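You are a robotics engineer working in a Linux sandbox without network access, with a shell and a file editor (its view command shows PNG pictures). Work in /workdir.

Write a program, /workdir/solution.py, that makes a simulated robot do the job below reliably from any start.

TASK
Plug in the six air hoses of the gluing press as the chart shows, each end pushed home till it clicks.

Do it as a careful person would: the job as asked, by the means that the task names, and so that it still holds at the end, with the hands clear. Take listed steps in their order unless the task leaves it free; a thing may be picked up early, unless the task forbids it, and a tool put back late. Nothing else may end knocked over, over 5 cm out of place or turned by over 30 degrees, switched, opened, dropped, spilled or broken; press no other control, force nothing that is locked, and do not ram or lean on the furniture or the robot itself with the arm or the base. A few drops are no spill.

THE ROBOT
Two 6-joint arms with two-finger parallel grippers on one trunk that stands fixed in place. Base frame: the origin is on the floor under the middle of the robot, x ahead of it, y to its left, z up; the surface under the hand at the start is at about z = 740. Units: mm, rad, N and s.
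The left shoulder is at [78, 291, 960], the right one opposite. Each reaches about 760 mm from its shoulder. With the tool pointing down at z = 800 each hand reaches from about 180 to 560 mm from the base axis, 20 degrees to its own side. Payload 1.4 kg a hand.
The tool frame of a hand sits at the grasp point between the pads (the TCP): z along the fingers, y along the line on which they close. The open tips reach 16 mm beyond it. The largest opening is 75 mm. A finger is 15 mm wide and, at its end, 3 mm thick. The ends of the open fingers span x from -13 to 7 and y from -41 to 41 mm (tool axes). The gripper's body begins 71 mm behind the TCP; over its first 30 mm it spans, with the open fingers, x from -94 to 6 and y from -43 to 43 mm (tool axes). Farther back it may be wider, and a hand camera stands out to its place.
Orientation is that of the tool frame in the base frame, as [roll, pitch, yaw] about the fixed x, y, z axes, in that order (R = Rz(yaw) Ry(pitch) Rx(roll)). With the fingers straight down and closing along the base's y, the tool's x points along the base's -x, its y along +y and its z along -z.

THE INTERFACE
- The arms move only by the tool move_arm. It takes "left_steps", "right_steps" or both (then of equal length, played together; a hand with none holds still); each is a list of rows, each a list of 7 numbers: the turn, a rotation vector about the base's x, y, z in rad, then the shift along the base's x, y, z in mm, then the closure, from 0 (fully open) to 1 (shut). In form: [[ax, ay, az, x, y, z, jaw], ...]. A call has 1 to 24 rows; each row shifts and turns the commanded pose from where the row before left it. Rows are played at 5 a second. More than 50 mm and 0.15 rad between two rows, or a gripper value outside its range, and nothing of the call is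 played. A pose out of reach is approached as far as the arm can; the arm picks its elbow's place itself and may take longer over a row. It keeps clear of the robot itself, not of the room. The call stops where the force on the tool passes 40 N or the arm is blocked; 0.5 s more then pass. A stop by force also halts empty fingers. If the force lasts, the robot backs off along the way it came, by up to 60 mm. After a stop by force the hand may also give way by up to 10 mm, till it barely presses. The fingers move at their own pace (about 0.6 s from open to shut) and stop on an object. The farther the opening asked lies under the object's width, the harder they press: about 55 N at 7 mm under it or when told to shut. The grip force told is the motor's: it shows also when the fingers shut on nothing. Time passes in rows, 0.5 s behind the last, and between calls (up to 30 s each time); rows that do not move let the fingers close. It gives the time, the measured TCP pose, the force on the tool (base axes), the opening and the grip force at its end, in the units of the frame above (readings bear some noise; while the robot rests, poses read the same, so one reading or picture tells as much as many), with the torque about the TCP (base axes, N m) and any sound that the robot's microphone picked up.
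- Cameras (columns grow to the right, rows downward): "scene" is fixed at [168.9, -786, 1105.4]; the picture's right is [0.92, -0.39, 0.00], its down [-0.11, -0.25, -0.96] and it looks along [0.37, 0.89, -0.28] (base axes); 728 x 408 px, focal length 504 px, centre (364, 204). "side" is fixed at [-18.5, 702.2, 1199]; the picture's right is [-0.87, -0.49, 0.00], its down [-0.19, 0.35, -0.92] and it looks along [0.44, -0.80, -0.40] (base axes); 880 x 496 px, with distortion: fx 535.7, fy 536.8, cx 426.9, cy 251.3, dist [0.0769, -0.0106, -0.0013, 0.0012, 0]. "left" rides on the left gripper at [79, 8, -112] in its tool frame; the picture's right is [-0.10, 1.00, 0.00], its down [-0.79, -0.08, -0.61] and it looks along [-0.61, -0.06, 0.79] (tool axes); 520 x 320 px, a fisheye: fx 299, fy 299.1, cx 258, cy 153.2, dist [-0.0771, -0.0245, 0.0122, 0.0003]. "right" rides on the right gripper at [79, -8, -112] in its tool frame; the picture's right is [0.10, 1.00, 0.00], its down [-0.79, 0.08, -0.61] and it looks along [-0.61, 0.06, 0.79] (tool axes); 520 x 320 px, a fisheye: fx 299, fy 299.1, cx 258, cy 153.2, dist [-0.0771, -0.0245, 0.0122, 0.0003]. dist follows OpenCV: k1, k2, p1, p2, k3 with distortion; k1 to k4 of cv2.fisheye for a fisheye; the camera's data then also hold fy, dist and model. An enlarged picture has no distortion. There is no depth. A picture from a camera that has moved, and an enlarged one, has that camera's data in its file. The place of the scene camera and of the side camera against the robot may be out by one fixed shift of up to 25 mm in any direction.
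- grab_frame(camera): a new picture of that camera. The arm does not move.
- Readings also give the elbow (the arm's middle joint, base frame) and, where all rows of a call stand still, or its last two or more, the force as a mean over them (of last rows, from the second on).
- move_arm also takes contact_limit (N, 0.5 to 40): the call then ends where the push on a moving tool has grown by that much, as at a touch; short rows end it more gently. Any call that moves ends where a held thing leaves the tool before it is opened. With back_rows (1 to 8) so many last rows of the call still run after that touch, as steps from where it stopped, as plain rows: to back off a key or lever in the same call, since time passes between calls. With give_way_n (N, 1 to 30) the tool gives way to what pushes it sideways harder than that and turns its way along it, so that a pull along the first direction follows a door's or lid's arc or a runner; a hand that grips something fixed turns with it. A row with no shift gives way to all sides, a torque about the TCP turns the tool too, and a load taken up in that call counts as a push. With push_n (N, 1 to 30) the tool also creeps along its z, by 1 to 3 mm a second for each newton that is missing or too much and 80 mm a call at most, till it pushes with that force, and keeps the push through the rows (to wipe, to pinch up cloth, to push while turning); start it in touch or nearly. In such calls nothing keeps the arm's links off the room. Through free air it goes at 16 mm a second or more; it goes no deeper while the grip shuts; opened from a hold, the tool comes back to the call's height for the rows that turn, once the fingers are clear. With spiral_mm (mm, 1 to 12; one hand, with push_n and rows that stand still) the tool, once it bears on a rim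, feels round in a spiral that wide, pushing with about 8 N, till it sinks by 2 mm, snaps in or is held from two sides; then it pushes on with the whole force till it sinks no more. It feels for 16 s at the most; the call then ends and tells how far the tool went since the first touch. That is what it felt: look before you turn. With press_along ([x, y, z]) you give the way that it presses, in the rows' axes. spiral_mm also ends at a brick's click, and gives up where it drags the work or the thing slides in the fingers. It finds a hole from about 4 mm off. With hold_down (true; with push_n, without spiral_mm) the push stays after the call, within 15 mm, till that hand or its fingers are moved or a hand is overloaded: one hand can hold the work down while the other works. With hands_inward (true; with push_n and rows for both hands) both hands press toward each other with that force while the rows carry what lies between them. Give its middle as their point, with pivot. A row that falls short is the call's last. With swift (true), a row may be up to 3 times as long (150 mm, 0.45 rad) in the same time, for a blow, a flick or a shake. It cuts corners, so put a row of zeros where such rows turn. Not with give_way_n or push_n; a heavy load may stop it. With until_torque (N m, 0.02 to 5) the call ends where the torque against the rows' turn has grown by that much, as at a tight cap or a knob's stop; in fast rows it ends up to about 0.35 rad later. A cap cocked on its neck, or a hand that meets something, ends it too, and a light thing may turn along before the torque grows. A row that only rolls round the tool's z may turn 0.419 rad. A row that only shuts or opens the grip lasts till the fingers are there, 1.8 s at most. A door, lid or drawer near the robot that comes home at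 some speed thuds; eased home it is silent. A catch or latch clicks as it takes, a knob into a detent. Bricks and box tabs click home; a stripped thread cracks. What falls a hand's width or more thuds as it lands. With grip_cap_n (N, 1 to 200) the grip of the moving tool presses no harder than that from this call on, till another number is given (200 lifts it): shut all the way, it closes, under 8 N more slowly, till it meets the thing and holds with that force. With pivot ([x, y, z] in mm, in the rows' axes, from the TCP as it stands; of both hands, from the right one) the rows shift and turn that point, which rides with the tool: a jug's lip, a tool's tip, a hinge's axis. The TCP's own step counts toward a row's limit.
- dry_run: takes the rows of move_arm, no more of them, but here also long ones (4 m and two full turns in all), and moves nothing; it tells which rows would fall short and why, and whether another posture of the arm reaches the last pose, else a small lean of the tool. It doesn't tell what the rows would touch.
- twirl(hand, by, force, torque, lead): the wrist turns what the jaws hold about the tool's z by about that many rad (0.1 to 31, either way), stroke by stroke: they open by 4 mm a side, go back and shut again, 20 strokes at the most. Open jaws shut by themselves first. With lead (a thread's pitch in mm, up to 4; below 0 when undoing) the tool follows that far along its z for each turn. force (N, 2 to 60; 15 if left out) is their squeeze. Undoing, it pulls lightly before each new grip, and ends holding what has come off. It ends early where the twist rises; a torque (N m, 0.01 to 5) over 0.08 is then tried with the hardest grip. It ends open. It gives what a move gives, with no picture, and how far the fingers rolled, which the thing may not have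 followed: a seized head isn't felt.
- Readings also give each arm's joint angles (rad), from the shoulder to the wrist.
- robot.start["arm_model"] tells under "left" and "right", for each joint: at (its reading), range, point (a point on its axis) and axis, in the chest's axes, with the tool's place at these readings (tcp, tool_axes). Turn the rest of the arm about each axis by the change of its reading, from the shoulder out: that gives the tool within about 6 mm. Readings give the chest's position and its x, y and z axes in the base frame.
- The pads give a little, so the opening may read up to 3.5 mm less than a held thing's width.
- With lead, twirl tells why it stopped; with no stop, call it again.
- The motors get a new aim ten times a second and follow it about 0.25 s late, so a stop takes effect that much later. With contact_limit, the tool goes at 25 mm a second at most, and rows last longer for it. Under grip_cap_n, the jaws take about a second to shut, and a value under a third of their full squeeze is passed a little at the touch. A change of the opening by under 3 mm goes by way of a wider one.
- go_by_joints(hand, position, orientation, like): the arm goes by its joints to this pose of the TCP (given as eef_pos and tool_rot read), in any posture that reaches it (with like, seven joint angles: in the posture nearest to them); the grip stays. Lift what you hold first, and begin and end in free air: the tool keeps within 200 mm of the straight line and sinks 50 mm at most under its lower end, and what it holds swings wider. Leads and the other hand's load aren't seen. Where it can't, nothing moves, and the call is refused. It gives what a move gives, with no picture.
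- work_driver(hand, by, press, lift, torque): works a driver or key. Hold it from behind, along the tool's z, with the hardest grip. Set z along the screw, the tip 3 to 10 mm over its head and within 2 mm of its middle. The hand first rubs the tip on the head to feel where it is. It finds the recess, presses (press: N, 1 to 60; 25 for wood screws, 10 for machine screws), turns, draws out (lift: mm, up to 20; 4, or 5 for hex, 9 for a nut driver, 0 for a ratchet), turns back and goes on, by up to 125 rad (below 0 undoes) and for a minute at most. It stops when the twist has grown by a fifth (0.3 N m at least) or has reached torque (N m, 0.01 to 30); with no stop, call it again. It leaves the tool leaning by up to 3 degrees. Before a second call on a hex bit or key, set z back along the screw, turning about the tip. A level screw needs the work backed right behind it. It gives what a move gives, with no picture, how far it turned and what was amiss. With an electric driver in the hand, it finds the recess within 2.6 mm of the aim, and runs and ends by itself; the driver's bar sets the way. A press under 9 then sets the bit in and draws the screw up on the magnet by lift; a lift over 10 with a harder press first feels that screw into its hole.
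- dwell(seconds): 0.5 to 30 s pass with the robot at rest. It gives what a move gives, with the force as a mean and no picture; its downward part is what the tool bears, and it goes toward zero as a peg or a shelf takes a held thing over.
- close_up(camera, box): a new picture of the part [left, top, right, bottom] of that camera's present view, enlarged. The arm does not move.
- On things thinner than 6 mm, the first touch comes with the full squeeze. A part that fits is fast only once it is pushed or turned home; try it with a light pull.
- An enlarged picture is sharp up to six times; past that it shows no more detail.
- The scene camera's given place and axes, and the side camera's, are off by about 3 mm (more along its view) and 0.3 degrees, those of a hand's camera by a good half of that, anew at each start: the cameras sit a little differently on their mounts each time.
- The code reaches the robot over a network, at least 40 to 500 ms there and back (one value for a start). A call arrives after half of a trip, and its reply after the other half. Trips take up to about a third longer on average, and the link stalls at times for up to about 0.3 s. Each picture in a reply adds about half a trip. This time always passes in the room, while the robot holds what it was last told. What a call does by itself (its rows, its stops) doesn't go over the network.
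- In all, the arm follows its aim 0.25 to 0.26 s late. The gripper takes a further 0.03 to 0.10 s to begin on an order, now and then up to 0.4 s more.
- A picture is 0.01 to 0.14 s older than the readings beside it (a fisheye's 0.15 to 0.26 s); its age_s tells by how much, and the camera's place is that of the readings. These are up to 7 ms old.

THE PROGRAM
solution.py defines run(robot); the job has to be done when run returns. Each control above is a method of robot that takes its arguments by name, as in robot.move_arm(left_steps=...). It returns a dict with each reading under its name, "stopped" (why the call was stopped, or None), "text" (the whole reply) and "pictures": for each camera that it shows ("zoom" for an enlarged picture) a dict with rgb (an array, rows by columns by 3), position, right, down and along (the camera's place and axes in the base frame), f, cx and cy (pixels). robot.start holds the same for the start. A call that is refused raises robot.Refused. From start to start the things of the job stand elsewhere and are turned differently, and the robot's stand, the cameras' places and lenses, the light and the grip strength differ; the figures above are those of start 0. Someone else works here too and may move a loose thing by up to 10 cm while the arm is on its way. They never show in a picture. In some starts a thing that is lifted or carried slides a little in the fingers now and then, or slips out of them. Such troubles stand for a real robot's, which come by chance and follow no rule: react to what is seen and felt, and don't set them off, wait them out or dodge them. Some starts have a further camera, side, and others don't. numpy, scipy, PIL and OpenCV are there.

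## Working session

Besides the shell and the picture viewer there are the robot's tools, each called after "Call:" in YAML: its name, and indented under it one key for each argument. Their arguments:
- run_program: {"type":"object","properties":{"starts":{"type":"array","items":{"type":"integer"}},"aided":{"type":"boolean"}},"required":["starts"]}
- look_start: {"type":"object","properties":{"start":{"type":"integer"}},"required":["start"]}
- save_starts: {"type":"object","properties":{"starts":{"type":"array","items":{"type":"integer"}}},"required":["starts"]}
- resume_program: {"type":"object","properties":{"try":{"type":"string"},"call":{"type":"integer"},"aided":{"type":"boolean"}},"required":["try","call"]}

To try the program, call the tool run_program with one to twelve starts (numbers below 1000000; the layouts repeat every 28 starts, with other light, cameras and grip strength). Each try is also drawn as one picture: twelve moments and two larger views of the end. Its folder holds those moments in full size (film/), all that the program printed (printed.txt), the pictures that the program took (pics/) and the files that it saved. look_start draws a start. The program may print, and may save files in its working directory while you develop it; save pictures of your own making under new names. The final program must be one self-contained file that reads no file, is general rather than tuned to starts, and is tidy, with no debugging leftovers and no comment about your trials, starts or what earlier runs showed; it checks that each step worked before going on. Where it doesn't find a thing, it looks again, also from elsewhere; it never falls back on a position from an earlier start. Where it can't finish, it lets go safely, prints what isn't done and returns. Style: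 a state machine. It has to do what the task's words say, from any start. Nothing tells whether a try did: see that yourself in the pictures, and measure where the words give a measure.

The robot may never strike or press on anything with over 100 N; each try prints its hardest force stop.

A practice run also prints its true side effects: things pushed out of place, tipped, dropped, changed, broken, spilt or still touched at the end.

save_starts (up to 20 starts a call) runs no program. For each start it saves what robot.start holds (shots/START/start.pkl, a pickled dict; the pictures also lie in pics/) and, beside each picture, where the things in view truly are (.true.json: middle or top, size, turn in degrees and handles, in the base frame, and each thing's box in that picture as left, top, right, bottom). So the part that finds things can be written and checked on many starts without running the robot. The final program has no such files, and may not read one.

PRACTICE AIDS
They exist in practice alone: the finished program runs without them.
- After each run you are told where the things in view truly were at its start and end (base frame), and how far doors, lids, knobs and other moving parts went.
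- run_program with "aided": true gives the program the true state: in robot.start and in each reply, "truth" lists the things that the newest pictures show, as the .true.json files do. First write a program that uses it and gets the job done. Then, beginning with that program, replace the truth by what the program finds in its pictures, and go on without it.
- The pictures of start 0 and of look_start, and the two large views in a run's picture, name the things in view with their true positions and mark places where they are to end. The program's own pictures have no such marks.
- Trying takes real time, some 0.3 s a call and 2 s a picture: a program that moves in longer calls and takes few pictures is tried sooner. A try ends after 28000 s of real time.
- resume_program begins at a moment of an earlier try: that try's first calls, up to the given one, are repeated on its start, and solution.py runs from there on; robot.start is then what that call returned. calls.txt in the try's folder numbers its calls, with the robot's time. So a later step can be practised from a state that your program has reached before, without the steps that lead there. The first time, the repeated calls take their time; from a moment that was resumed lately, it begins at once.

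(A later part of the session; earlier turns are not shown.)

```bash
cd /workdir && cat src/b_plug.py
```

```text
# ---------------------------------------------------------------- finding plugs and hoses

# A plug in its own frame: x along it, 0 at the nut's front. Sections from the hose to the stem's tip.
STEM, NUT, SLEEVE, CONE = 12.0, -8.0, -25.0, -29.0
RADIUS, STEM_RADIUS, NECK_RADIUS, HOSE_RADIUS = 7.0, 3.0, 3.3, 2.3
MIDDLE = -14 * X
# The fingers can take a plug by its sleeve, its nut or its hose: where, how wide they open, and the gap they shut to.
Hold = namedtuple("Hold", "part along opening thinnest thickest")
SLEEVE_HOLD, NUT_HOLD = Hold("sleeve", -18.0, 24.0, 10.5, 17.0), Hold("nut", -2.0, 26.0, 11.0, 18.0)
HOSE_HOLD = Hold("hose", 0.0, 16.0, 0.8, 4.8)
TIP_TO_TIP = 525.0
MAP_STEP = 1.5
MAP_X, MAP_Y = np.arange(-340.0, 1, MAP_STEP), np.arange(-500.0, 501, MAP_STEP)
Fit = namedtuple("Fit", "frame score sleeve brass outline beside")


def ramp(value, low, high):
    return np.clip((value - low) / (high - low), 0, 1)


def bench_colour(picture):
    """The bench's colour in a picture: the white balance and the exposure."""
    grid = np.stack(np.broadcast_arrays(np.arange(-300.0, -15, 6), np.arange(-450.0, 451, 6)[:, None], 0.0), -1)
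    seen = picture.sample(picture.rgb, grid)[picture.inside(picture.pixels(grid), 6)]
    if len(seen) < 50:
        seen = picture.rgb.reshape(-1, 3)
    return np.median(seen[seen.mean(1) >= 0.7 * np.percentile(seen.mean(1), 75)], axis=0) + 0.1


def colour_layers(rgb, bench):
    """For each hose colour and for brass, how well each pixel fits it (0 to 1)."""
    red, green, blue = np.moveaxis(np.log(rgb / bench + 0.08), -1, 0)
    low, high = np.minimum(np.minimum(red, green), blue), np.maximum(np.maximum(red, green), blue)
    grey = ramp(high - low, 0.45, 0.25)
    warm, reddish = green - blue, red - green
    golden = ramp(np.minimum(warm, 1.6 * warm - reddish), 0.15, 0.5) * ramp(reddish, -0.15, 0.0)
    layers = {"blue": ramp(np.minimum(blue - red - 0.2, 2 * (blue - green)), 0.15, 0.55),
              "red": ramp(reddish - 1.2 * np.abs(warm), 0.15, 0.5),
              "green": ramp(np.minimum(-reddish, 1.5 * warm), 0.15, 0.5),
              "yellow": golden, "brass": golden,
              "white": ramp(low, 0.17, 0.42) * grey,
              "black": ramp(high, -0.3, -0.65) * grey}
    return {name: layer.astype(np.float32) for name, layer in layers.items()}


def in_plug(points):
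    """Whether points of the plug's frame lie inside it or the start of its hose."""
    x, y, z = np.moveaxis(points, -1, 0)
    round_part = np.interp(x, [CONE - 8, CONE - .01, CONE, SLEEVE, 0, .01, STEM],
                           [HOSE_RADIUS, HOSE_RADIUS, NECK_RADIUS, RADIUS, RADIUS, STEM_RADIUS, STEM_RADIUS], 0, 0)
    flats = np.maximum(np.abs(z), 0.5 * np.abs(z) + 0.866 * np.abs(y))
    return np.where((x > NUT) & (x < 0), flats < RADIUS - 0.1, np.hypot(y, z) < round_part - 0.1)


def ring(x, radius, angles):
    return np.stack(np.broadcast_arrays(x, radius * np.cos(angles), radius * np.sin(angles)), -1).reshape(-1, 3)


def plug_outline(frame, camera):
    """What shows of a plug to a camera: edge points, their directions, and points on its sleeve, its brass and
    round it, all in the plug's frame."""
    eye = apply(inv(frame), camera)

    def shows(points, start=0.25):
        steps = np.arange(start, 45, 0.5)[:, None, None]
        return ~in_plug(points + steps * unit(eye - points)).any(0) & (apply(frame, points)[:, 0] < HOME_X + 1)

    edges, ways = [], []
    around = np.linspace(0, 2 * np.pi, 36, endpoint=False)
    for x, radius, angles in ((SLEEVE, RADIUS, around), (NUT, RADIUS, around), (STEM, STEM_RADIUS, around[::3])):
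        edges.append(ring(x, radius, angles))
        ways.append(ring(0, 1, angles + np.pi / 2))
    facing = np.arctan2(eye[2], eye[1])
    for radius, xs in ((RADIUS, np.arange(SLEEVE + 1, NUT, 1.5)), (STEM_RADIUS, np.arange(1, STEM, 1.5))):
        limb = np.arccos(min(radius / np.hypot(eye[1], eye[2]), 1))
        edges.append(ring(xs[:, None], radius, facing + np.array([limb, -limb])))
        ways.append(np.tile(X, (len(edges[-1]), 1)))
    corners = ring(0, RADIUS / 0.866, np.arange(7) * np.pi / 3)
    for a, b in zip(corners[:-1], corners[1:]):
        edges.append(a + np.linspace(0.1, 0.9, 6)[:, None] * (b - a))
        ways.append(np.tile(unit(b - a), (6, 1)))
        edges.append(a + np.linspace(NUT + 1, -1, 3)[:, None] * X)
        ways.append(np.tile(X, (3, 1)))
    edges, ways = np.concatenate(edges), np.concatenate(ways)
    sleeve = np.r_[ring(np.arange(SLEEVE + 1, NUT, 2.0)[:, None], RADIUS, around[::2]),
                   ring(CONE + 1.5, 4.8, around[::2]), ring(CONE + 3, 6.2, around[::2])]
    flats = np.concatenate([corners[:-1] + t * np.diff(corners, axis=0) for t in (0.25, 0.5, 0.75)])
    brass = np.r_[(flats + np.arange(NUT + 1, 0, 1.5)[:, None, None] * X).reshape(-1, 3),
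                  ring(np.arange(2, STEM, 2.0)[:, None], STEM_RADIUS, around[::4])]
    halo = np.r_[ring(np.arange(SLEEVE - 1, 2, 3.0)[:, None], RADIUS + 2.5, around[::2]),
                 ring(np.arange(4, STEM + 3, 2.0)[:, None], STEM_RADIUS + 2.5, around[::3]),
                 ring(np.arange(STEM + 3, STEM + 9, 1.5)[:, None], 0.5, around[::9]), ring(CONE - 3, 6.0, around[::2])]
    visible = shows(edges)
    return (edges[visible], ways[visible], sleeve[shows(sleeve)], brass[shows(brass)], halo[shows(halo, -45)])


def fit_plug(picture, colour, frame, spread, rounds=(1.2, 0.8, 0.8, 0.5, 0.5, 0.35, 0.35)):
    """Fits the plug's model to a picture, near `frame`. `spread` is the expected error of turn and shift
    in the plug's axes. Each round draws poses, scores them, and narrows the search to the best."""
    random = np.random.default_rng(0)
    centre = picture.pixels(frame[:3, 3])
    scale = picture.scale_at(frame[:3, 3])
    corner = np.maximum(centre - 55 * scale, 0).astype(int)
    window = np.s_[corner[1]:int(centre[1] + 55 * scale), corner[0]:int(centre[0] + 55 * scale)]
    nothing = Fit(frame, 0, 0, 0, 0, 0)
    if not picture.inside(centre, -10 * scale):
        return nothing
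    shade = np.log(picture.rgb[window] + 20)
    paint = np.dstack([picture.layers[colour][window], picture.layers["brass"][window]])
    spread = np.asarray(spread, float)
    mean, root = np.zeros(6), np.eye(6)
    middle = pose(position=MIDDLE)

    def frames_of(draws):
        steps = draws * spread
        frames = np.tile(np.eye(4), (len(steps), 1, 1))
        frames[:, :3, :3], frames[:, :3, 3] = turn(steps[:, :3]), steps[:, 3:]
        return frame @ middle @ frames @ inv(middle)

    for blur in rounds:
        best = frames_of(mean[None])[0]
        parts = edges, ways, sleeve, brass, halo = plug_outline(best, picture.frame[:3, 3])
        if not all(map(len, parts)):
            return nothing
        sigma = max(blur * scale, 0.6)
        soft, soft_paint = cv2.GaussianBlur(shade, None, sigma), cv2.GaussianBlur(paint, None, sigma)
        dx, dy = (cv2.Sobel(soft, -1, *order, scale=sigma / 8) for order in ((1, 0), (0, 1)))
        tensor = np.dstack([(dx * dx).sum(2), (dx * dy).sum(2), (dy * dy).sum(2)])
        way = picture.pixels(apply(best, edges + ways)) - picture.pixels(apply(best, edges))
        length = np.linalg.norm(way, axis=1)
        a, b = unit(way).T
        draws = mean + np.r_[np.zeros((1, 6)), random.standard_normal((300, 6))] @ root.T
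        frames = frames_of(draws)

        def read(layer, points):
            placed = points @ frames[:, :3, :3].transpose(0, 2, 1) + frames[:, None, :3, 3]
            return cv2.remap(layer, (picture.pixels(placed) - corner).astype(np.float32), None, cv2.INTER_LINEAR)

        across = np.sqrt(np.maximum((read(tensor, edges) * np.c_[b * b, -2 * a * b, a * a]).sum(2), 0))
        outline = (across / (across + 0.15)) @ length / length.sum()
        on_sleeve, on_brass = read(soft_paint, sleeve)[..., 0].mean(1), read(soft_paint, brass)[..., 1].mean(1)
        beside = read(soft_paint, halo).max(2).mean(1)
        score = 2 * outline + 0.5 * (on_sleeve + on_brass - beside) - 0.004 * (draws ** 2).sum(1)
        elite = draws[np.argsort(-score)[:24]]
        mean, root = elite[:12].mean(0), np.linalg.cholesky(1.5 * np.cov(elite.T) + 1e-4 * np.eye(6))
    top = score.argmax()
    return Fit(frames_of(mean[None])[0], score[top], on_sleeve[top], on_brass[top], outline[top], beside[top])


def best_fit(picture, colour, frames, spread):
    return max((fit_plug(picture, colour, frame, spread) for frame in frames), key=lambda fit: fit.score)


def fit_either_way(picture, colour, frame, spread):
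    """A yellow sleeve looks like brass, so such a plug is tried end for end too."""
    turned = [frame @ pose(turn(np.pi * Z), -27 * X)] if colour == "yellow" else []
    return best_fit(picture, colour, [frame] + turned, spread)


def convincing(fit, least=1.05):
    """Whether a fit has found a plug."""
    return fit.outline > 0.33 and fit.sleeve > 0.15 and fit.brass > 0.2 and fit.score > least


def discoloured(picture, colour, plug):
    """Whether a plug's sleeve shows more of another plain colour than of the one expected."""
    points = apply(plug, plug_outline(plug, picture.frame[:3, 3])[2])[None]
    own, *others = (picture.sample(picture.layers[name], points).mean() for name in (colour, "blue", "green", "red"))
    return max(others) > own


def at_port(port, x, aside=0.0, rise=0.0):
    """A plug on a port's axis, with its nut's front at `x`."""
    return pose(position=[x, PORTS[port] + aside, PORT_Z + rise])


def lying(x, y, heading, pitch=0.0):
    """A plug on the bench; a bent hose may tip it on its nose, and another hose may prop its nose up."""
    return pose(turn(heading * Z) @ turn(-pitch * Y), [x, y, RADIUS - SLEEVE * np.sin(max(pitch, 0))])


def fit_lying(picture, colour, plug):
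    """Fits a plug that lies on the bench, level or not."""
    level, *pitched = (lying(*plug[:2, 3], heading_of(plug), pitch) for pitch in (0, -0.33, -0.17, 0.17))
    flat = fit_plug(picture, colour, level, [0, 0, .05, 2.5, 2.5, 0])
    tipped = best_fit(picture, colour, pitched, [.25, .04, .08, 4, 3, 1])
    if tipped.score < flat.score + 0.12:
        return flat
    axis = tipped.frame[:3, 0]
    unrolled = lying(0, 0, np.arctan2(axis[1], axis[0]), np.arcsin(axis[2]))
    return tipped._replace(frame=pose(unrolled[:3, :3], tipped.frame[:3, 3]))


def fit_plugged(picture, colour, port):
    """Fits a plug that sits in a port; the labels in the picture tell how far the port's face is."""
    sighting = sight_press(picture, 9 * WOBBLE)
    if sighting:
        picture.frame = nudge(picture.frame, sighting[0])
    return best_fit(picture, colour, [at_port(port, x) for x in (-2, -8)], [.25, .01, .01, 2, .7, .5])


def heading_of(frame):
    """Which way a plug or a tool faces, seen from above."""
    return np.arctan2(-frame[0, 1], frame[1, 1])


def top_view(picture, layer, height):
    """A layer of a picture as a map of the bench; what the fingers hide counts as empty."""
    return picture.sample(layer * picture.free, np.stack(np.broadcast_arrays(MAP_X, MAP_Y[:, None], height), -1))


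def map_axes(heading):
    """For the cells round the middle of a small map, how far they lie along a heading and beside it."""
    dy, dx = np.mgrid[-16:17, -16:17] * MAP_STEP
    return dx * np.cos(heading) + dy * np.sin(heading), np.abs(dy * np.cos(heading) - dx * np.sin(heading))


def find_plugs(picture, colour):
    """The frames of the plugs of one colour that lie on the bench, best first."""
    paint, brass = (top_view(picture, picture.layers[name], 12.0) for name in (colour, "brass"))
    headings = np.linspace(-np.pi, np.pi, 24, endpoint=False)
    scores = []
    for along, aside in map(map_axes, headings):
        along -= 10
        flanks = (along > SLEEVE) & (along < 8) & (np.abs(aside - 12) < 2)
        scores.append(np.minimum(mean_over(paint, (along > SLEEVE + 1) & (along < NUT - 1) & (aside < 4.5)),
                                 mean_over(brass, (along > NUT + 1) & (along < -1) & (aside < 4.5)))
                      + 0.2 * mean_over(brass, (along > 0) & (along < 8) & (aside < 2))
                      - 0.3 * mean_over(np.maximum(paint, brass), flanks))
    best, heading = np.max(scores, axis=0), headings[np.argmax(scores, axis=0)]
    rows, columns = np.nonzero((best == cv2.dilate(best, np.ones((11, 11)))) & (best > 0.28))
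    fits = []
    for k in np.argsort(-best[rows, columns])[:5]:
        row, column = rows[k], columns[k]
        frame = lying(MAP_X[column], MAP_Y[row], heading[row, column]) @ pose(position=10 * X)
        if frame[0, 3] < -2:
            fits.append(fit_either_way(picture, colour, frame, [0, 0, 0.25, 3.5, 2.5, 0]))
    found = []
    for fit in sorted(fits, key=lambda fit: -fit.score):
        whole = picture.sample(picture.free, apply(fit.frame, [[CONE * X, NUT * X, STEM / 2 * X]])).min() > 0.5
        new = all(apart(fit.frame, other) > 12 for other in found)
        if whole and new and fit.frame[0, 3] < -4 and min(fit.sleeve, fit.brass) > 0.25:
            found.append(fit.frame)
    return found


def apart(plug, other):
    """The distance between the middles of two plugs."""
    return np.linalg.norm(apply(plug, MIDDLE) - apply(other, MIDDLE))


def clutter(picture, colour, plug):
    """For the holds on a plug, the area (mm2) of other hoses or plugs that lie where the fingers would go.
    Beside the plug, black and white count only at a sharp edge, as shadows and patches of light have none."""
    scale, layers = picture.scale_at(plug[:3, 3]), picture.layers

    def covered(*parts):
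        mask = np.zeros_like(picture.free)
        for sections in parts:
            points = np.concatenate([ring(x, radius, np.arange(12) * np.pi / 6) for x, radius in sections])
            cv2.fillConvexPoly(mask, cv2.convexHull(picture.pixels(apply(plug, points)).round().astype(np.int32)), 1)
        return mask

    def grown(mask, by):
        return cv2.dilate(mask, cv2.getStructuringElement(cv2.MORPH_ELLIPSE, (int(2 * by * scale) | 1,) * 2))

    body = covered(((CONE + 1, 3), (SLEEVE, 6), (-1, 6)))
    own = covered(((CONE - 1, 5), (SLEEVE - 1, 8.5), (1.5, 9.5)), ((0, 5), (STEM + 2, 5)),
                  ((CONE, 4.5), (CONE - 35, 9)))
    shade = cv2.GaussianBlur(np.log(picture.rgb.mean(2) + 10), None, 0.3 * scale)
    sharp = grown((1 - grown(own, 1.3)) * ramp(np.hypot(*np.gradient(shade)) * scale, 0.2, 0.3), 4)
    foreign = 0
    for name, layer in layers.items():
        counts = (1 - own) * (sharp if name in ("black", "white") else 1)
        foreign = np.maximum(foreign, layer * (counts if name in (colour, "yellow", "brass") else counts + body))
    foreign = ramp(foreign, 0.35, 0.65) * (1 - grown(1 - picture.free, 3))
    areas = {}
    for hold in (SLEEVE_HOLD, NUT_HOLD):
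        x, y = np.meshgrid(hold.along + np.arange(-12, 9), np.arange(-hold.opening / 2 - 2, hold.opening / 2 + 2.1))
        areas[hold] = max(picture.sample(foreign, apply(plug, np.dstack([x, y, 0 * x + z]))).sum() for z in (-3, 8))
    return areas


def thing_maps(picture, height):
    """For each colour, a map of what lies on the bench, without broad patches of light or shade."""
    return {name: cv2.morphologyEx(top_view(picture, layer, height), cv2.MORPH_TOPHAT, np.ones((17, 17)))
            for name, layer in picture.layers.items()}


def unseen(picture):
    """A map of what the picture doesn't show of the bench."""
    return 1 - top_view(picture, np.ones_like(picture.free), HOSE_RADIUS)


def find_hoses(picture, colour, wariness=1.0):
    """Places where a hose of one colour lies with room for the fingers: (frame facing the press, how well it shows)."""
    maps = thing_maps(picture, HOSE_RADIUS)
    anything = np.max(list(maps.values()), axis=0)
    paint, foreign = maps[colour], ramp(anything - maps[colour], 0.35, 0.65)
    taken = np.maximum(ramp(anything, 0.35, 0.65), unseen(picture))
    headings = np.linspace(-np.pi / 2, np.pi / 2, 24, endpoint=False)
    scores = [mean_over(paint, (np.abs(along) < 11) & (aside < 1.6))
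              - 8 * wariness * mean_over(taken, (np.abs(along) < 13) & (aside > 5.5) & (aside < 14))
              - 4 * wariness * mean_over(foreign, (np.abs(along) < 13) & (aside < 5.5))
              for along, aside in map(map_axes, headings)]
    best, heading = np.max(scores, axis=0), headings[np.argmax(scores, axis=0)]
    peaks = (best == cv2.dilate(best, np.ones((5, 5)))) & (best > 0.35) & (MAP_X < -40)
    return [(lying(MAP_X[column], MAP_Y[row], heading[row, column]), best[row, column])
            for row, column in np.argwhere(peaks)]


def pointing(place, way):
    """A place on a hose, facing along the hose in the sense that is nearer to a direction."""
    return place if place[:3, 0] @ way > 0 else place @ pose(turn(np.pi * Z))


def hose_near(picture, colour, frame):
    """The place on a hose that is nearest to an expected one, or None."""
    places = [pointing(place, frame[:3, 0]) for place, _ in find_hoses(picture, colour, wariness=0.15)]
    places = [place for place in places if place[:3, 0] @ frame[:3, 0] > 0.85 and between(place, frame) < 22]
    return min(places, key=lambda place: between(place, frame), default=None)


def free_spots(picture, near, side):
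    """Places to lay a plug down, on one side of the bench or in its middle, the clearest and nearest first."""
    taken = np.max(list(thing_maps(picture, 5.0).values()), axis=0) + 0.05 * unseen(picture)
    dy, dx = np.mgrid[-45:46, -45:46] * MAP_STEP
    weight = np.exp(-((dx + 16) / 28) ** 4 - (dy / 22) ** 4)
    cost = (2000 * mean_over(taken, weight) + np.hypot(0.7 * (MAP_X - near[0]), MAP_Y[:, None] - near[1]))[::6, ::6]
    cost[(MAP_X[::6] > -80) | (MAP_X[::6] < -162) | (side * MAP_Y[::6, None] < -60)] = np.inf
    rows, columns = np.unravel_index(np.argsort(cost, axis=None)[:40:8], cost.shape)
    return np.c_[MAP_X[6 * columns], MAP_Y[6 * rows]]
```

```bash
cd /workdir && cat src/c_arm.py src/z_dev.py src/x_pop.py; cat seq.py v_seq.py
```

```text
# ---------------------------------------------------------------- the arms

class Survey:
    """A Kalman filter for the press's place and for the errors of the arms' joint readings."""
    SLOTS = {"left": slice(3, 9), "right": slice(9, 15)}

    def __init__(self):
        droop = [0, .003, .006, .024, 0, 0]
        self.mean = np.r_[532.0, -5.0, 0.0, droop, droop]
        self.cover = np.diag(np.r_[20, 22, .03, 2 * [.015, .01, .012, .025, .03, .045]]) ** 2

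    def press(self, mean=None):
        mean = self.mean if mean is None else mean
        return pose(turn(mean[2] * Z), [mean[0], mean[1], BENCH_Z])

    def tool(self, hand, mean=None):
        mean = self.mean if mean is None else mean
        return inv(self.press(mean)) @ hand.chain.forward(hand.angles + mean[self.SLOTS[hand.name]])[0] @ hand.slack

    def locate(self, hand, picture):
        """Gives the picture its true camera pose and learns from it; False if the press doesn't show."""
        def camera(mean):
            return self.tool(hand, mean) @ hand.mount

        picture.frame = camera(self.mean)
        slope = np.stack([step_to(picture.frame, camera(self.mean + d)) / 1e-4 for d in 1e-4 * np.eye(15)], -1)
        spread = slope @ self.cover @ slope.T + WOBBLE
        sighting = sight_press(picture, 2 * spread)
        if sighting is None:
            return False
        step, noise = sighting
        about_labels = np.r_[Y, np.cross(Y, picture.frame[:3, 3] - [0, 0, 52])]
        weight = inv(spread + noise + 0.015 ** 2 * np.outer(about_labels, about_labels))
        gain = self.cover @ slope.T @ weight
        self.mean, self.cover = self.mean + gain @ step, self.cover - gain @ slope @ self.cover
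        picture.frame = nudge(picture.frame, spread @ weight @ step)
        return True


# One finger in the tool frame, from its gripping face outwards, and the bulk of the hand behind the fingers.
FINGER = np.array([(6, 0, 16), (6, 3, 16), (-8, 0, 13), (-8, 4, 13), (-42, 0, -19), (-42, 8, -19), (-67, 0, -35),
                   (-67, 8, -35), (-94, 0, -42), (-94, 8, -42), (6, 0, -65), (6, 29, -60)], float)
BULK = np.array([(x, side * y, z) for x, y, z in ((-94, 43, -71), (6, 43, -71), (95, 15, -100))
                 for side in (1, -1)], float)
WIDE, NARROW, SHUT = 75.0, 26.0, 0.0
# The room that the robot's own stand and shoulders take, in the base frame.
STAND_X, STAND_Z, SHOULDERS_X = 197.0, 860.0, 150.0
MISHAPS = {"thud": "Something was heard to fall.", "pop": "A plug was heard to come out of its port."}


def finger_points(gap):
    return [(FINGER + gap / 2 * Y) * [1, side, 1] for side in (1, -1)]


def clears_press(tool):
    """Whether the hand, a little open, is clear of the press and the bench at this pose."""
    x, _, z = apply(tool, np.concatenate([*finger_points(NARROW), BULK])).T
    return bool(np.all(x < np.where(z < 84, -4, 18)) and z[-len(BULK):].min() > 15)


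class Hand:
    """One arm with its gripper and camera. Poses are true ones, in the press frame."""

    def __init__(self, robot, name, survey):
        self.robot, self.name, self.survey = robot, name, survey
        self.side = 1 if name == "left" else -1
        self.chain = Chain(robot.start["arm_model"][name], np.array(robot.start["chest position"], float))
        self.jaw, self.offset = 0.0, np.eye(4)
        self.take(robot.start)
        self.view = Picture(robot.start["pictures"][name])
        self.mount = inv(self.told) @ self.view.told

    def take(self, reply):
        """Takes in the readings and sounds of a reply."""
        def reading(key):
            return np.array(reply[f"{self.name}_{key}"], float)

        self.told = pose(Rotation.from_euler("xyz", reading("tool_rot")).as_matrix(), reading("eef_pos"))
        self.angles = reading("joint angles")[Chain.USED]
        self.slack = inv(self.chain.forward(self.angles)[0]) @ self.told
        self.gap, self.force = float(reading("finger_gap")), reading("wrist_force")
        self.stopped, heard = reply.get("stopped"), str(reply.get("heard"))
        self.clicked = "snap" in heard or "click" in heard
        for sound, notice in MISHAPS.items():
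            if sound in heard:
                print(notice)

    @property
    def tool(self):
        return self.survey.tool(self) @ self.offset

    def overlap(self, goal):
        """How far the hand at this pose would be too near the robot itself."""
        x, _, z = apply(self.survey.press() @ goal, BULK).T
        return max(np.max(np.where(z < STAND_Z, STAND_X, SHOULDERS_X) - x), 0.0)

    def kept_clear(self, goal):
        return pose(position=self.overlap(goal) * X) @ goal

    def can_reach(self, goal, leeway=0.0):
        """Whether the tool gets to this pose, or to one at most `leeway` ahead of it."""
        return (self.overlap(goal) <= leeway and clears_press(goal)
                and self.chain.solve(self.survey.press() @ self.kept_clear(goal), Chain.READY)[1])

    def reading_for(self, goal):
        """What the tool's pose will read when it is truly at the goal."""
        errors = self.survey.mean[Survey.SLOTS[self.name]]
        goal = self.survey.press() @ goal @ inv(self.slack @ self.offset)
        angles, _ = self.chain.solve(goal, self.angles + errors)
        return self.chain.forward(angles - errors)[0] @ inv(self.chain.forward(angles)[0]) @ goal @ self.slack

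    def play(self, steps, **options):
        """Plays steps of turn and shift (base axes); False if they were stopped or the tool fell far short."""
        for first in range(0, len(steps), 24):
            batch = steps[first:first + 24]
            aim = self.told[:3, 3] + np.sum(batch, axis=0)[3:]
            rows = [[*map(float, step), self.jaw] for step in batch]
            self.take(self.robot.move_arm(**{self.name + "_steps": rows}, **options))
            if self.stopped or np.linalg.norm(aim - self.told[:3, 3]) > 28:
                return False
        return True

    def go(self, *goals, pace=35.0, **options):
        """Goes through poses in straight lines, at most `pace` mm a row."""
        steps, at = [], self.told
        for goal in goals:
            goal = self.reading_for(self.kept_clear(goal))
            step, at = step_to(at, goal), goal
            count = int(max(np.linalg.norm(step[:3]) / 0.13, np.linalg.norm(step[3:]) / pace)) + 1
            steps += [step / count] * count
        return self.play(steps, **options)

    def settle(self, goal):
        """Makes up for the arm's lag, till the tool is within 2 mm of a near pose."""
        for _ in range(2):
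            if np.abs(goal - self.tool)[:3, 3].max() > 2:
                self.go(goal)

    def travel(self, goal, height, **options):
        """Goes up to a height, across, and down to the goal; the hand turns by way of facing forward."""
        ends = [pose(frame[:3, :3], np.r_[frame[:2, 3], max(frame[2, 3], height)]) for frame in (self.tool, goal)]
        turned = heading_of(ends[1]) - heading_of(ends[0])
        halfway = pose(turn(turned / 2 * Z) @ ends[0][:3, :3], (ends[0][:3, 3] + ends[1][:3, 3]) / 2)
        return self.go(ends[0], *([halfway] if abs(turned) > 2 else []), ends[1], goal, **options)

    def get_to(self, goal, height):
        """Travels with empty fingers; where the straight way fails, it goes by a roomy pose on its own side."""
        if self.travel(goal, height):
            return True
        roomy = pose(tool_axes(0, 0.4), [-150, 200 * self.side, 200])
        self.go(pose(position=[15 if self.tool[0, 3] < -150 else -15, 0, 25]) @ self.tool)
        self.travel(roomy, height)
        return self.travel(goal, height)

    def touch_down(self, lowest):
        """Lowers the tool till it meets something, at most to that height."""
        self.play([np.r_[0, 0, 0, 0, 0, -2.0]] * int((self.tool[2, 3] - lowest) / 2), contact_limit=7)

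    def set_gap(self, gap):
        """The opening that the fingers take with the next move."""
        self.jaw = 1 - gap / WIDE

    def grip(self, gap):
        self.set_gap(gap)
        self.play([np.zeros(6)])

    def rest(self, seconds):
        self.take(self.robot.dwell(seconds=seconds))

    def look(self):
        """Takes a picture at rest; where the press shows in it, the hand's pose is corrected by that."""
        self.rest(0.5)
        picture = Picture(self.robot.grab_frame(camera=self.name)["pictures"][self.name])
        picture.sighted = self.survey.locate(self, picture)
        if picture.sighted:
            self.offset = inv(self.survey.tool(self)) @ picture.frame @ inv(self.mount)
        picture.bench = bench_colour(picture)
        self.view = self.prepare(picture, picture.bench)
        return picture

    def zoom(self, point, half):
        """An enlarged picture of the last view, reaching `half` mm round a point."""
        size = np.array(self.view.rgb.shape[1::-1])
        half = min(half * self.view.scale_at(point), size[1] / 2)
        centre = np.clip(self.view.pixels(point), half, size - half)
        reply = self.robot.close_up(camera=self.name, box=[int(v) for v in np.r_[centre - half, centre + half]])
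        return self.prepare(Picture(reply["pictures"]["zoom"]), self.view.bench)

    def prepare(self, picture, bench):
        """Gives a picture its camera's pose, its colour layers, and a mask of what the fingers leave free."""
        picture.frame = self.tool @ self.mount
        picture.layers = colour_layers(picture.rgb, bench)
        picture.free = np.ones(picture.rgb.shape[:2], np.float32)
        for finger in finger_points(self.gap):
            outline = cv2.convexHull(picture.pixels(finger, self.mount).astype(np.int32))
            cv2.fillConvexPoly(picture.free, outline, 0)
        return picture


# ---------------- development hooks
import pickle, time, functools
np.set_printoptions(precision=1,suppress=True,linewidth=220)
_LOG=open('log.txt','w'); _REC=[]; _S=dict(n=0,t=0,truth=None,state='',job=None,pic=None)
def note(*a): print(*a,file=_LOG,flush=True)
def deg(s): return np.r_[np.degrees(s[:3]),s[3:]]
def short(f): return '(%.1f %.1f %.1f h%.0f p%.0f)'%(*f[:3,3],np.degrees(heading_of(f)),np.degrees(np.arcsin(np.clip(f[2,0],-1,1))))
def truths(colour):
    out=[]
    for t in _S['truth'] or []:
        if t['name']==colour+' hose plug':
            h=np.radians(t['yaw']+90); out.append('[%.0f %.0f %.0f h%.0f t%.0f]'%(*(np.array(t['centre'])-[536,-10,740]+[8.5*np.cos(h),8.5*np.sin(h),0]),t['yaw']+90,t['tilt']))
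    return ' '.join(out)
class Proxy:
    def __init__(s,r): s.r=r; s.start=r.start; s.Refused=r.Refused
    def __getattr__(s,k):
        def call(**kw):
            out=getattr(s.r,k)(**kw); _S['n']+=1; _S['t']=out.get('time_s',_S['t'])
            if out.get('pictures'): _S['truth']=out.get('truth')
            return out
        return call
def wrap(owner,name,after):
    f=getattr(owner,name) if not isinstance(owner,dict) else owner[name]
    @functools.wraps(f)
    def g(*a,**k):
        r=f(*a,**k); after(r,*a,**k); return r
    if isinstance(owner,dict): owner[name]=g
    else: setattr(owner,name,g)
def _play(r,h,steps,**o):
    note('   %d %.0fs %s %d'%(_S['n'],_S['t'],h.name[0],len(steps)),deg(np.sum(steps,0)) if len(steps) else '','at',h.tool[:3,3],'F',h.force,'gap',h.gap,h.heard,(h.stopped or '')[:60],'' if r or h.stopped else 'SHORT')
wrap(Hand,'play',_play)
wrap(Hand,'take',lambda r,h,reply:setattr(h,'heard',str(reply.get('heard',''))))
def _prep(r,h,p,b):
    p.n=_S['n']; j=_S['job']
    _REC.append(dict(kind='pic',n=p.n,hand=h.name,zoom=p.fisheye is None,frame=p.frame,tool=h.tool,gap=h.gap,bench=b,truth=_S['truth'],state=_S['state'],port=j.port,colour=j.colour,sighted=getattr(p,'sighted',None),mount=h.mount,press=h.survey.press()))
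    if p.fisheye is not None: note('  look',p.n,h.name,'sighted',p.sighted,'offset',deg(step_to(np.eye(4),h.offset)))
wrap(Hand,'prepare',_prep)
def _fit(r,p,c,f,s,*a,**k):
    _REC.append(dict(kind='fit',n=p.n,colour=c,prior=f,spread=s,fit=tuple(r),state=_S['state']))
    if p.fisheye is None: note('  fit',p.n,c,short(f),'->',short(r.frame),(np.array(r[1:])*100).round().astype(int),truths(c))
wrap(globals(),'fit_plug',_fit)
wrap(globals(),'find_plugs',lambda r,p,c:(r or _S['state']!='get_bearings') and note('  found',p.n,c,*map(short,r),truths(c)))
wrap(globals(),'clutter',lambda r,p,c,f:note('  clutter',[int(v) for v in r.values()]))
wrap(globals(),'find_hoses',lambda r,p,c,**k:note('  hoses',p.n,c,len(r)))
def _shot(job):
    c='side' if 'side' in job.robot.start['pictures'] else 'scene'
    job.robot.grab_frame(camera=c); note('  shot',_S['n'],c,truths(job.colour))
def _run(self):
    _S['job']=self; state=self.get_bearings
    try:
        while state:
            name=_S['state']=state.__name__
            note('%s %s %s try %d t=%.0f n=%d'%(name.upper(),self.port,self.colour,self.attempts[self.colour],_S['t'],_S['n']),short(self.spot) if name=='relay' else '%s %.0f lean %.0f flip %.0f %s %s %s'%(self.grasp.hold.part,self.grasp.hold.along,np.degrees(self.grasp.lean),self.grasp.flip,self.hand.name,short(self.plug),self.errand.__name__) if name=='hover' else self.hanging if name=='lift' else '')
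            if name=='lay_down': _shot(self)
            state=state()
            if _S['t']>LIMIT: note('TIME'); break
    finally:
        pickle.dump(_REC,open('rec.pkl','wb')); note('END open',[p for p in PORTS if p not in self.plugged],dict(self.attempts))
Job.run=_run
LIMIT=3200
def run(robot):
    Job(Proxy(robot)).run()

# experiment: before the first full inspection, pull two seated plugs out and let them drop
_X=dict(left=None)
_insp=Job.inspect
def yank(self):
    h=self.hand; h.go(pose(position=-30*X)@h.tool,pace=10); h.go(pose(position=-6*X)@h.tool); self.held=None; self.withdraw(); note('  EXPERIMENT yanked',self.port)
    return self.inspect
def inspect(self):
    if _X['left'] is None and not self.unfinished():
        rng=np.random.default_rng(int(_S['t']*1000)); cols=rng.permutation(['black','blue','green','white'])[:2]
        _X['left']=[CHART[c][int(rng.random()<.3)] for c in cols]
    if _X['left']:
        port=_X['left'].pop(); self.port,self.colour=port,COLOUR_AT[port]
        self.plug,self.grasp,self.errand=at_port(port,-2),PUSHING,self.yank
        self.use(self.hands[PORTS[port]<0]); return self.hover
    return _insp(self)
Job.yank=yank; Job.inspect=inspect
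import sys,re
for d in sys.argv[1:]:
    print('==',d); line=''
    for l in open(d+'/log.txt'):
        m=re.match(r'([A-Z_]+) (.*) (\w+) try (\d+) t=(\d+) n=(\d+)',l)
        if m:
            st=m[1]
            if st=='CHOOSE_HOSE': 
                line=line.replace('  ',' ')
                if line and (not line.endswith('find_ends choose_end plan hover pick_up carry line_up push*') or '-v' in sys.argv): print(re.sub(r'hover(\S*) pick_up',r'grip\1',line.replace('find_ends choose_end ','')))
                line=''; continue
            if not line: line=f'{m[3]} #{m[4]} t{m[5]} n{m[6]}:'
            line+=' '+st.lower()+('('+l.split('n='+m[6])[1].split()[0]+')' if st=='HOVER' and ' sleeve' not in l else '')
        elif 'snap' in l and l.startswith('   '): line+='*'
        elif l.startswith('   ') and 'SHORT' in l and not line.endswith(('push','push*')): line+='<'
        elif l.startswith('   ') and 'stopped' in l and not line.endswith(('pick_up','let_go')): line+='!'
        if l.startswith('   ') and ' pop' in l: line+='POP'
        if 0: pass
        elif l.startswith(('END','TIME')): print(line,'\n',l.strip()[:110])
"Wide views between calls. usage: v_seq.py dir a b [dir a b ...]"
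from recs import *
ims=[]; A=sys.argv[1:]
for d,a,b in zip(A[::3],A[1::3],A[2::3]):
    P,F=load(glob.glob('runs/'+d)[0])
    for n,r in P.items():
        if int(a)<=n<=int(b) and not r['zoom'] and r['state'] in os.environ.get('ST','find_ends').split():
            im=cv2.imread(r['file']); im=np.clip(im*min(2.,125/np.median(im)),0,255).astype(np.uint8)[::-1,::-1][110:,70:-70].copy()
            cv2.putText(im,f"{d.split('t')[-1]} {n} {r['colour']} {r['state']}",(2,14),0,.5,(0,255,255)); ims.append(im)
mont(ims[:20],'tmp/a.png',4,1)
```

```bash
cd /workdir && python3 seq.py runs/019_start163 runs/019_start158
```

```text
== runs/019_start163
None #0 t0 n0: get_bearings
green #2 t270 n181: plan_relay grip(hose) relay let_go
red #1 t448 n299: plan_lift grip(hose) lift lay_down
red #3 t568 n359: plan_relay grip(hose) relay let_go
yellow #1 t653 n417: plan_lift grip(hose) lift lay_down
yellow #2 t725 n450: plan grip carry line_up push line_up push*
yellow #3 t807 n504: plan_relay grip(hose) relay let_go
yellow #4 t854 n526: inspect
yellow #7 t951 n616: plan_fishing hover(hose)
yellow #10 t1047 n698: inspect
yellow #13 t1148 n793: plan_fishing grip(hose)< relay! let_go
yellow #16 t1273 n888: plan_relay grip(hose) relay< let_go
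yellow #17 t1315 n915: find_ends<< choose_end plan_relay grip relay< let_go<
yellow #18 t1356 n942: find_ends<< choose_end plan_relay grip relay< let_go<!
yellow #19 t1406 n971: find_ends<<< choose_end plan_relay hover(nut)<<
yellow #20 t1442 n989: find_ends< choose_end plan_relay grip(nut) relay< let_go
yellow #21 t1488 n1016: find_ends<<< choose_end plan_relay grip(nut) relay< let_go
yellow #22 t1532 n1044: find_ends<<<<<< choose_end plan_relay grip relay< let_go
yellow #23 t1583 n1078: find_ends<<< choose_end plan_relay grip(nut) relayPOP let_go
yellow #24 t1683 n1143: inspect grip yankPOP inspect grip yankPOP inspect
blue #3 t1768 n1216: plan_relay grip(hose) relay let_go
white #4 t1899 n1307: plan_relay hover(hose)
white #5 t1912 n1317: plan_relay hover(hose)
white #6 t1925 n1327: plan_relay grip(hose)
white #7 t1944 n1342: plan_relay hover(hose)
white #8 t1956 n1352: plan_relay hover(hose)
white #9 t1969 n1362: plan_relay grip(hose)
white #10 t1989 n1377: plan_relay hover
white #11 t2006 n1389: plan_relay hover
white #12 t2036 n1411: find_ends< choose_end plan_relay grip
white #13 t2070 n1434: plan_relay hover
white #14 t2098 n1455: find_ends< choose_end plan_relay hover(nut)
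white #15 t2122 n1471: plan_relay grip<
white #16 t2159 n1500: find_ends! choose_end plan_relay grip(hose)
white #17 t2185 n1518: plan_relay hover(hose)
white #18 t2196 n1528: plan_relay hover(hose)
white #19 t2209 n1538: plan_relay grip(hose)
white #20 t2228 n1553: plan_relay hover(hose)
white #21 t2240 n1564: plan_relay hover(hose)
white #22 t2253 n1575: plan_relay grip(hose)
white #23 t2273 n1590: plan_relay hover(hose)
white #24 t2285 n1600: plan_relay hover(nut)
white #25 t2302 n1612: plan_relay grip<
white #26 t2340 n1639: find_ends< choose_end plan_relay hover(nut)
white #27 t2364 n1654: plan_relay hover(nut)
white #28 t2378 n1666: plan_relay grip
white #29 t2416 n1694: find_ends! choose_end plan_relay hover(nut)
white #30 t2439 n1709: plan_relay hover<<
white #31 t2467 n1723: find_ends< choose_end plan_relay hover(hose)
white #32 t2485 n1736: plan_relay grip(hose)
white #33 t2505 n1751: plan_relay hover(hose)
white #34 t2517 n1761: plan_relay hover(hose)
white #35 t2529 n1771: plan_relay grip(hose)
white #36 t2549 n1786: plan_relay hover(hose)
white #36 t2562 n1797: inspect grip push! line_upPOP take_anew relay let_go
green #7 t2678 n1886: inspect finish 
 END open ['valve 4'] {'black': 2, 'blue': 4, 'green': 7, 'white': 36, 'red': 4, 'yellow': 24}
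== runs/019_start158
None #0 t0 n0: get_bearings
red #1 t419 n269: plan_lift grip(hose) lift lay_down
yellow #1 t583 n364: plan_lift grip(hose) lift!!!! let_go
yellow #2 t640 n394: plan_lift grip(hose) lift! lay_down
yellow #4 t791 n468: plan_relay grip(nut)
yellow #5 t825 n496: plan_relay grip(hose) let_go
yellow #6 t852 n516: plan_relay grip relay let_go
yellow #7 t936 n572: inspect grip yankPOP inspect grip yankPOP inspect
white #3 t1058 n669: plan_relay grip(hose)
white #4 t1168 n750: inspect finish 
 END open [] {'black': 2, 'blue': 2, 'green': 3, 'white': 4, 'red': 3, 'yellow': 7}
```

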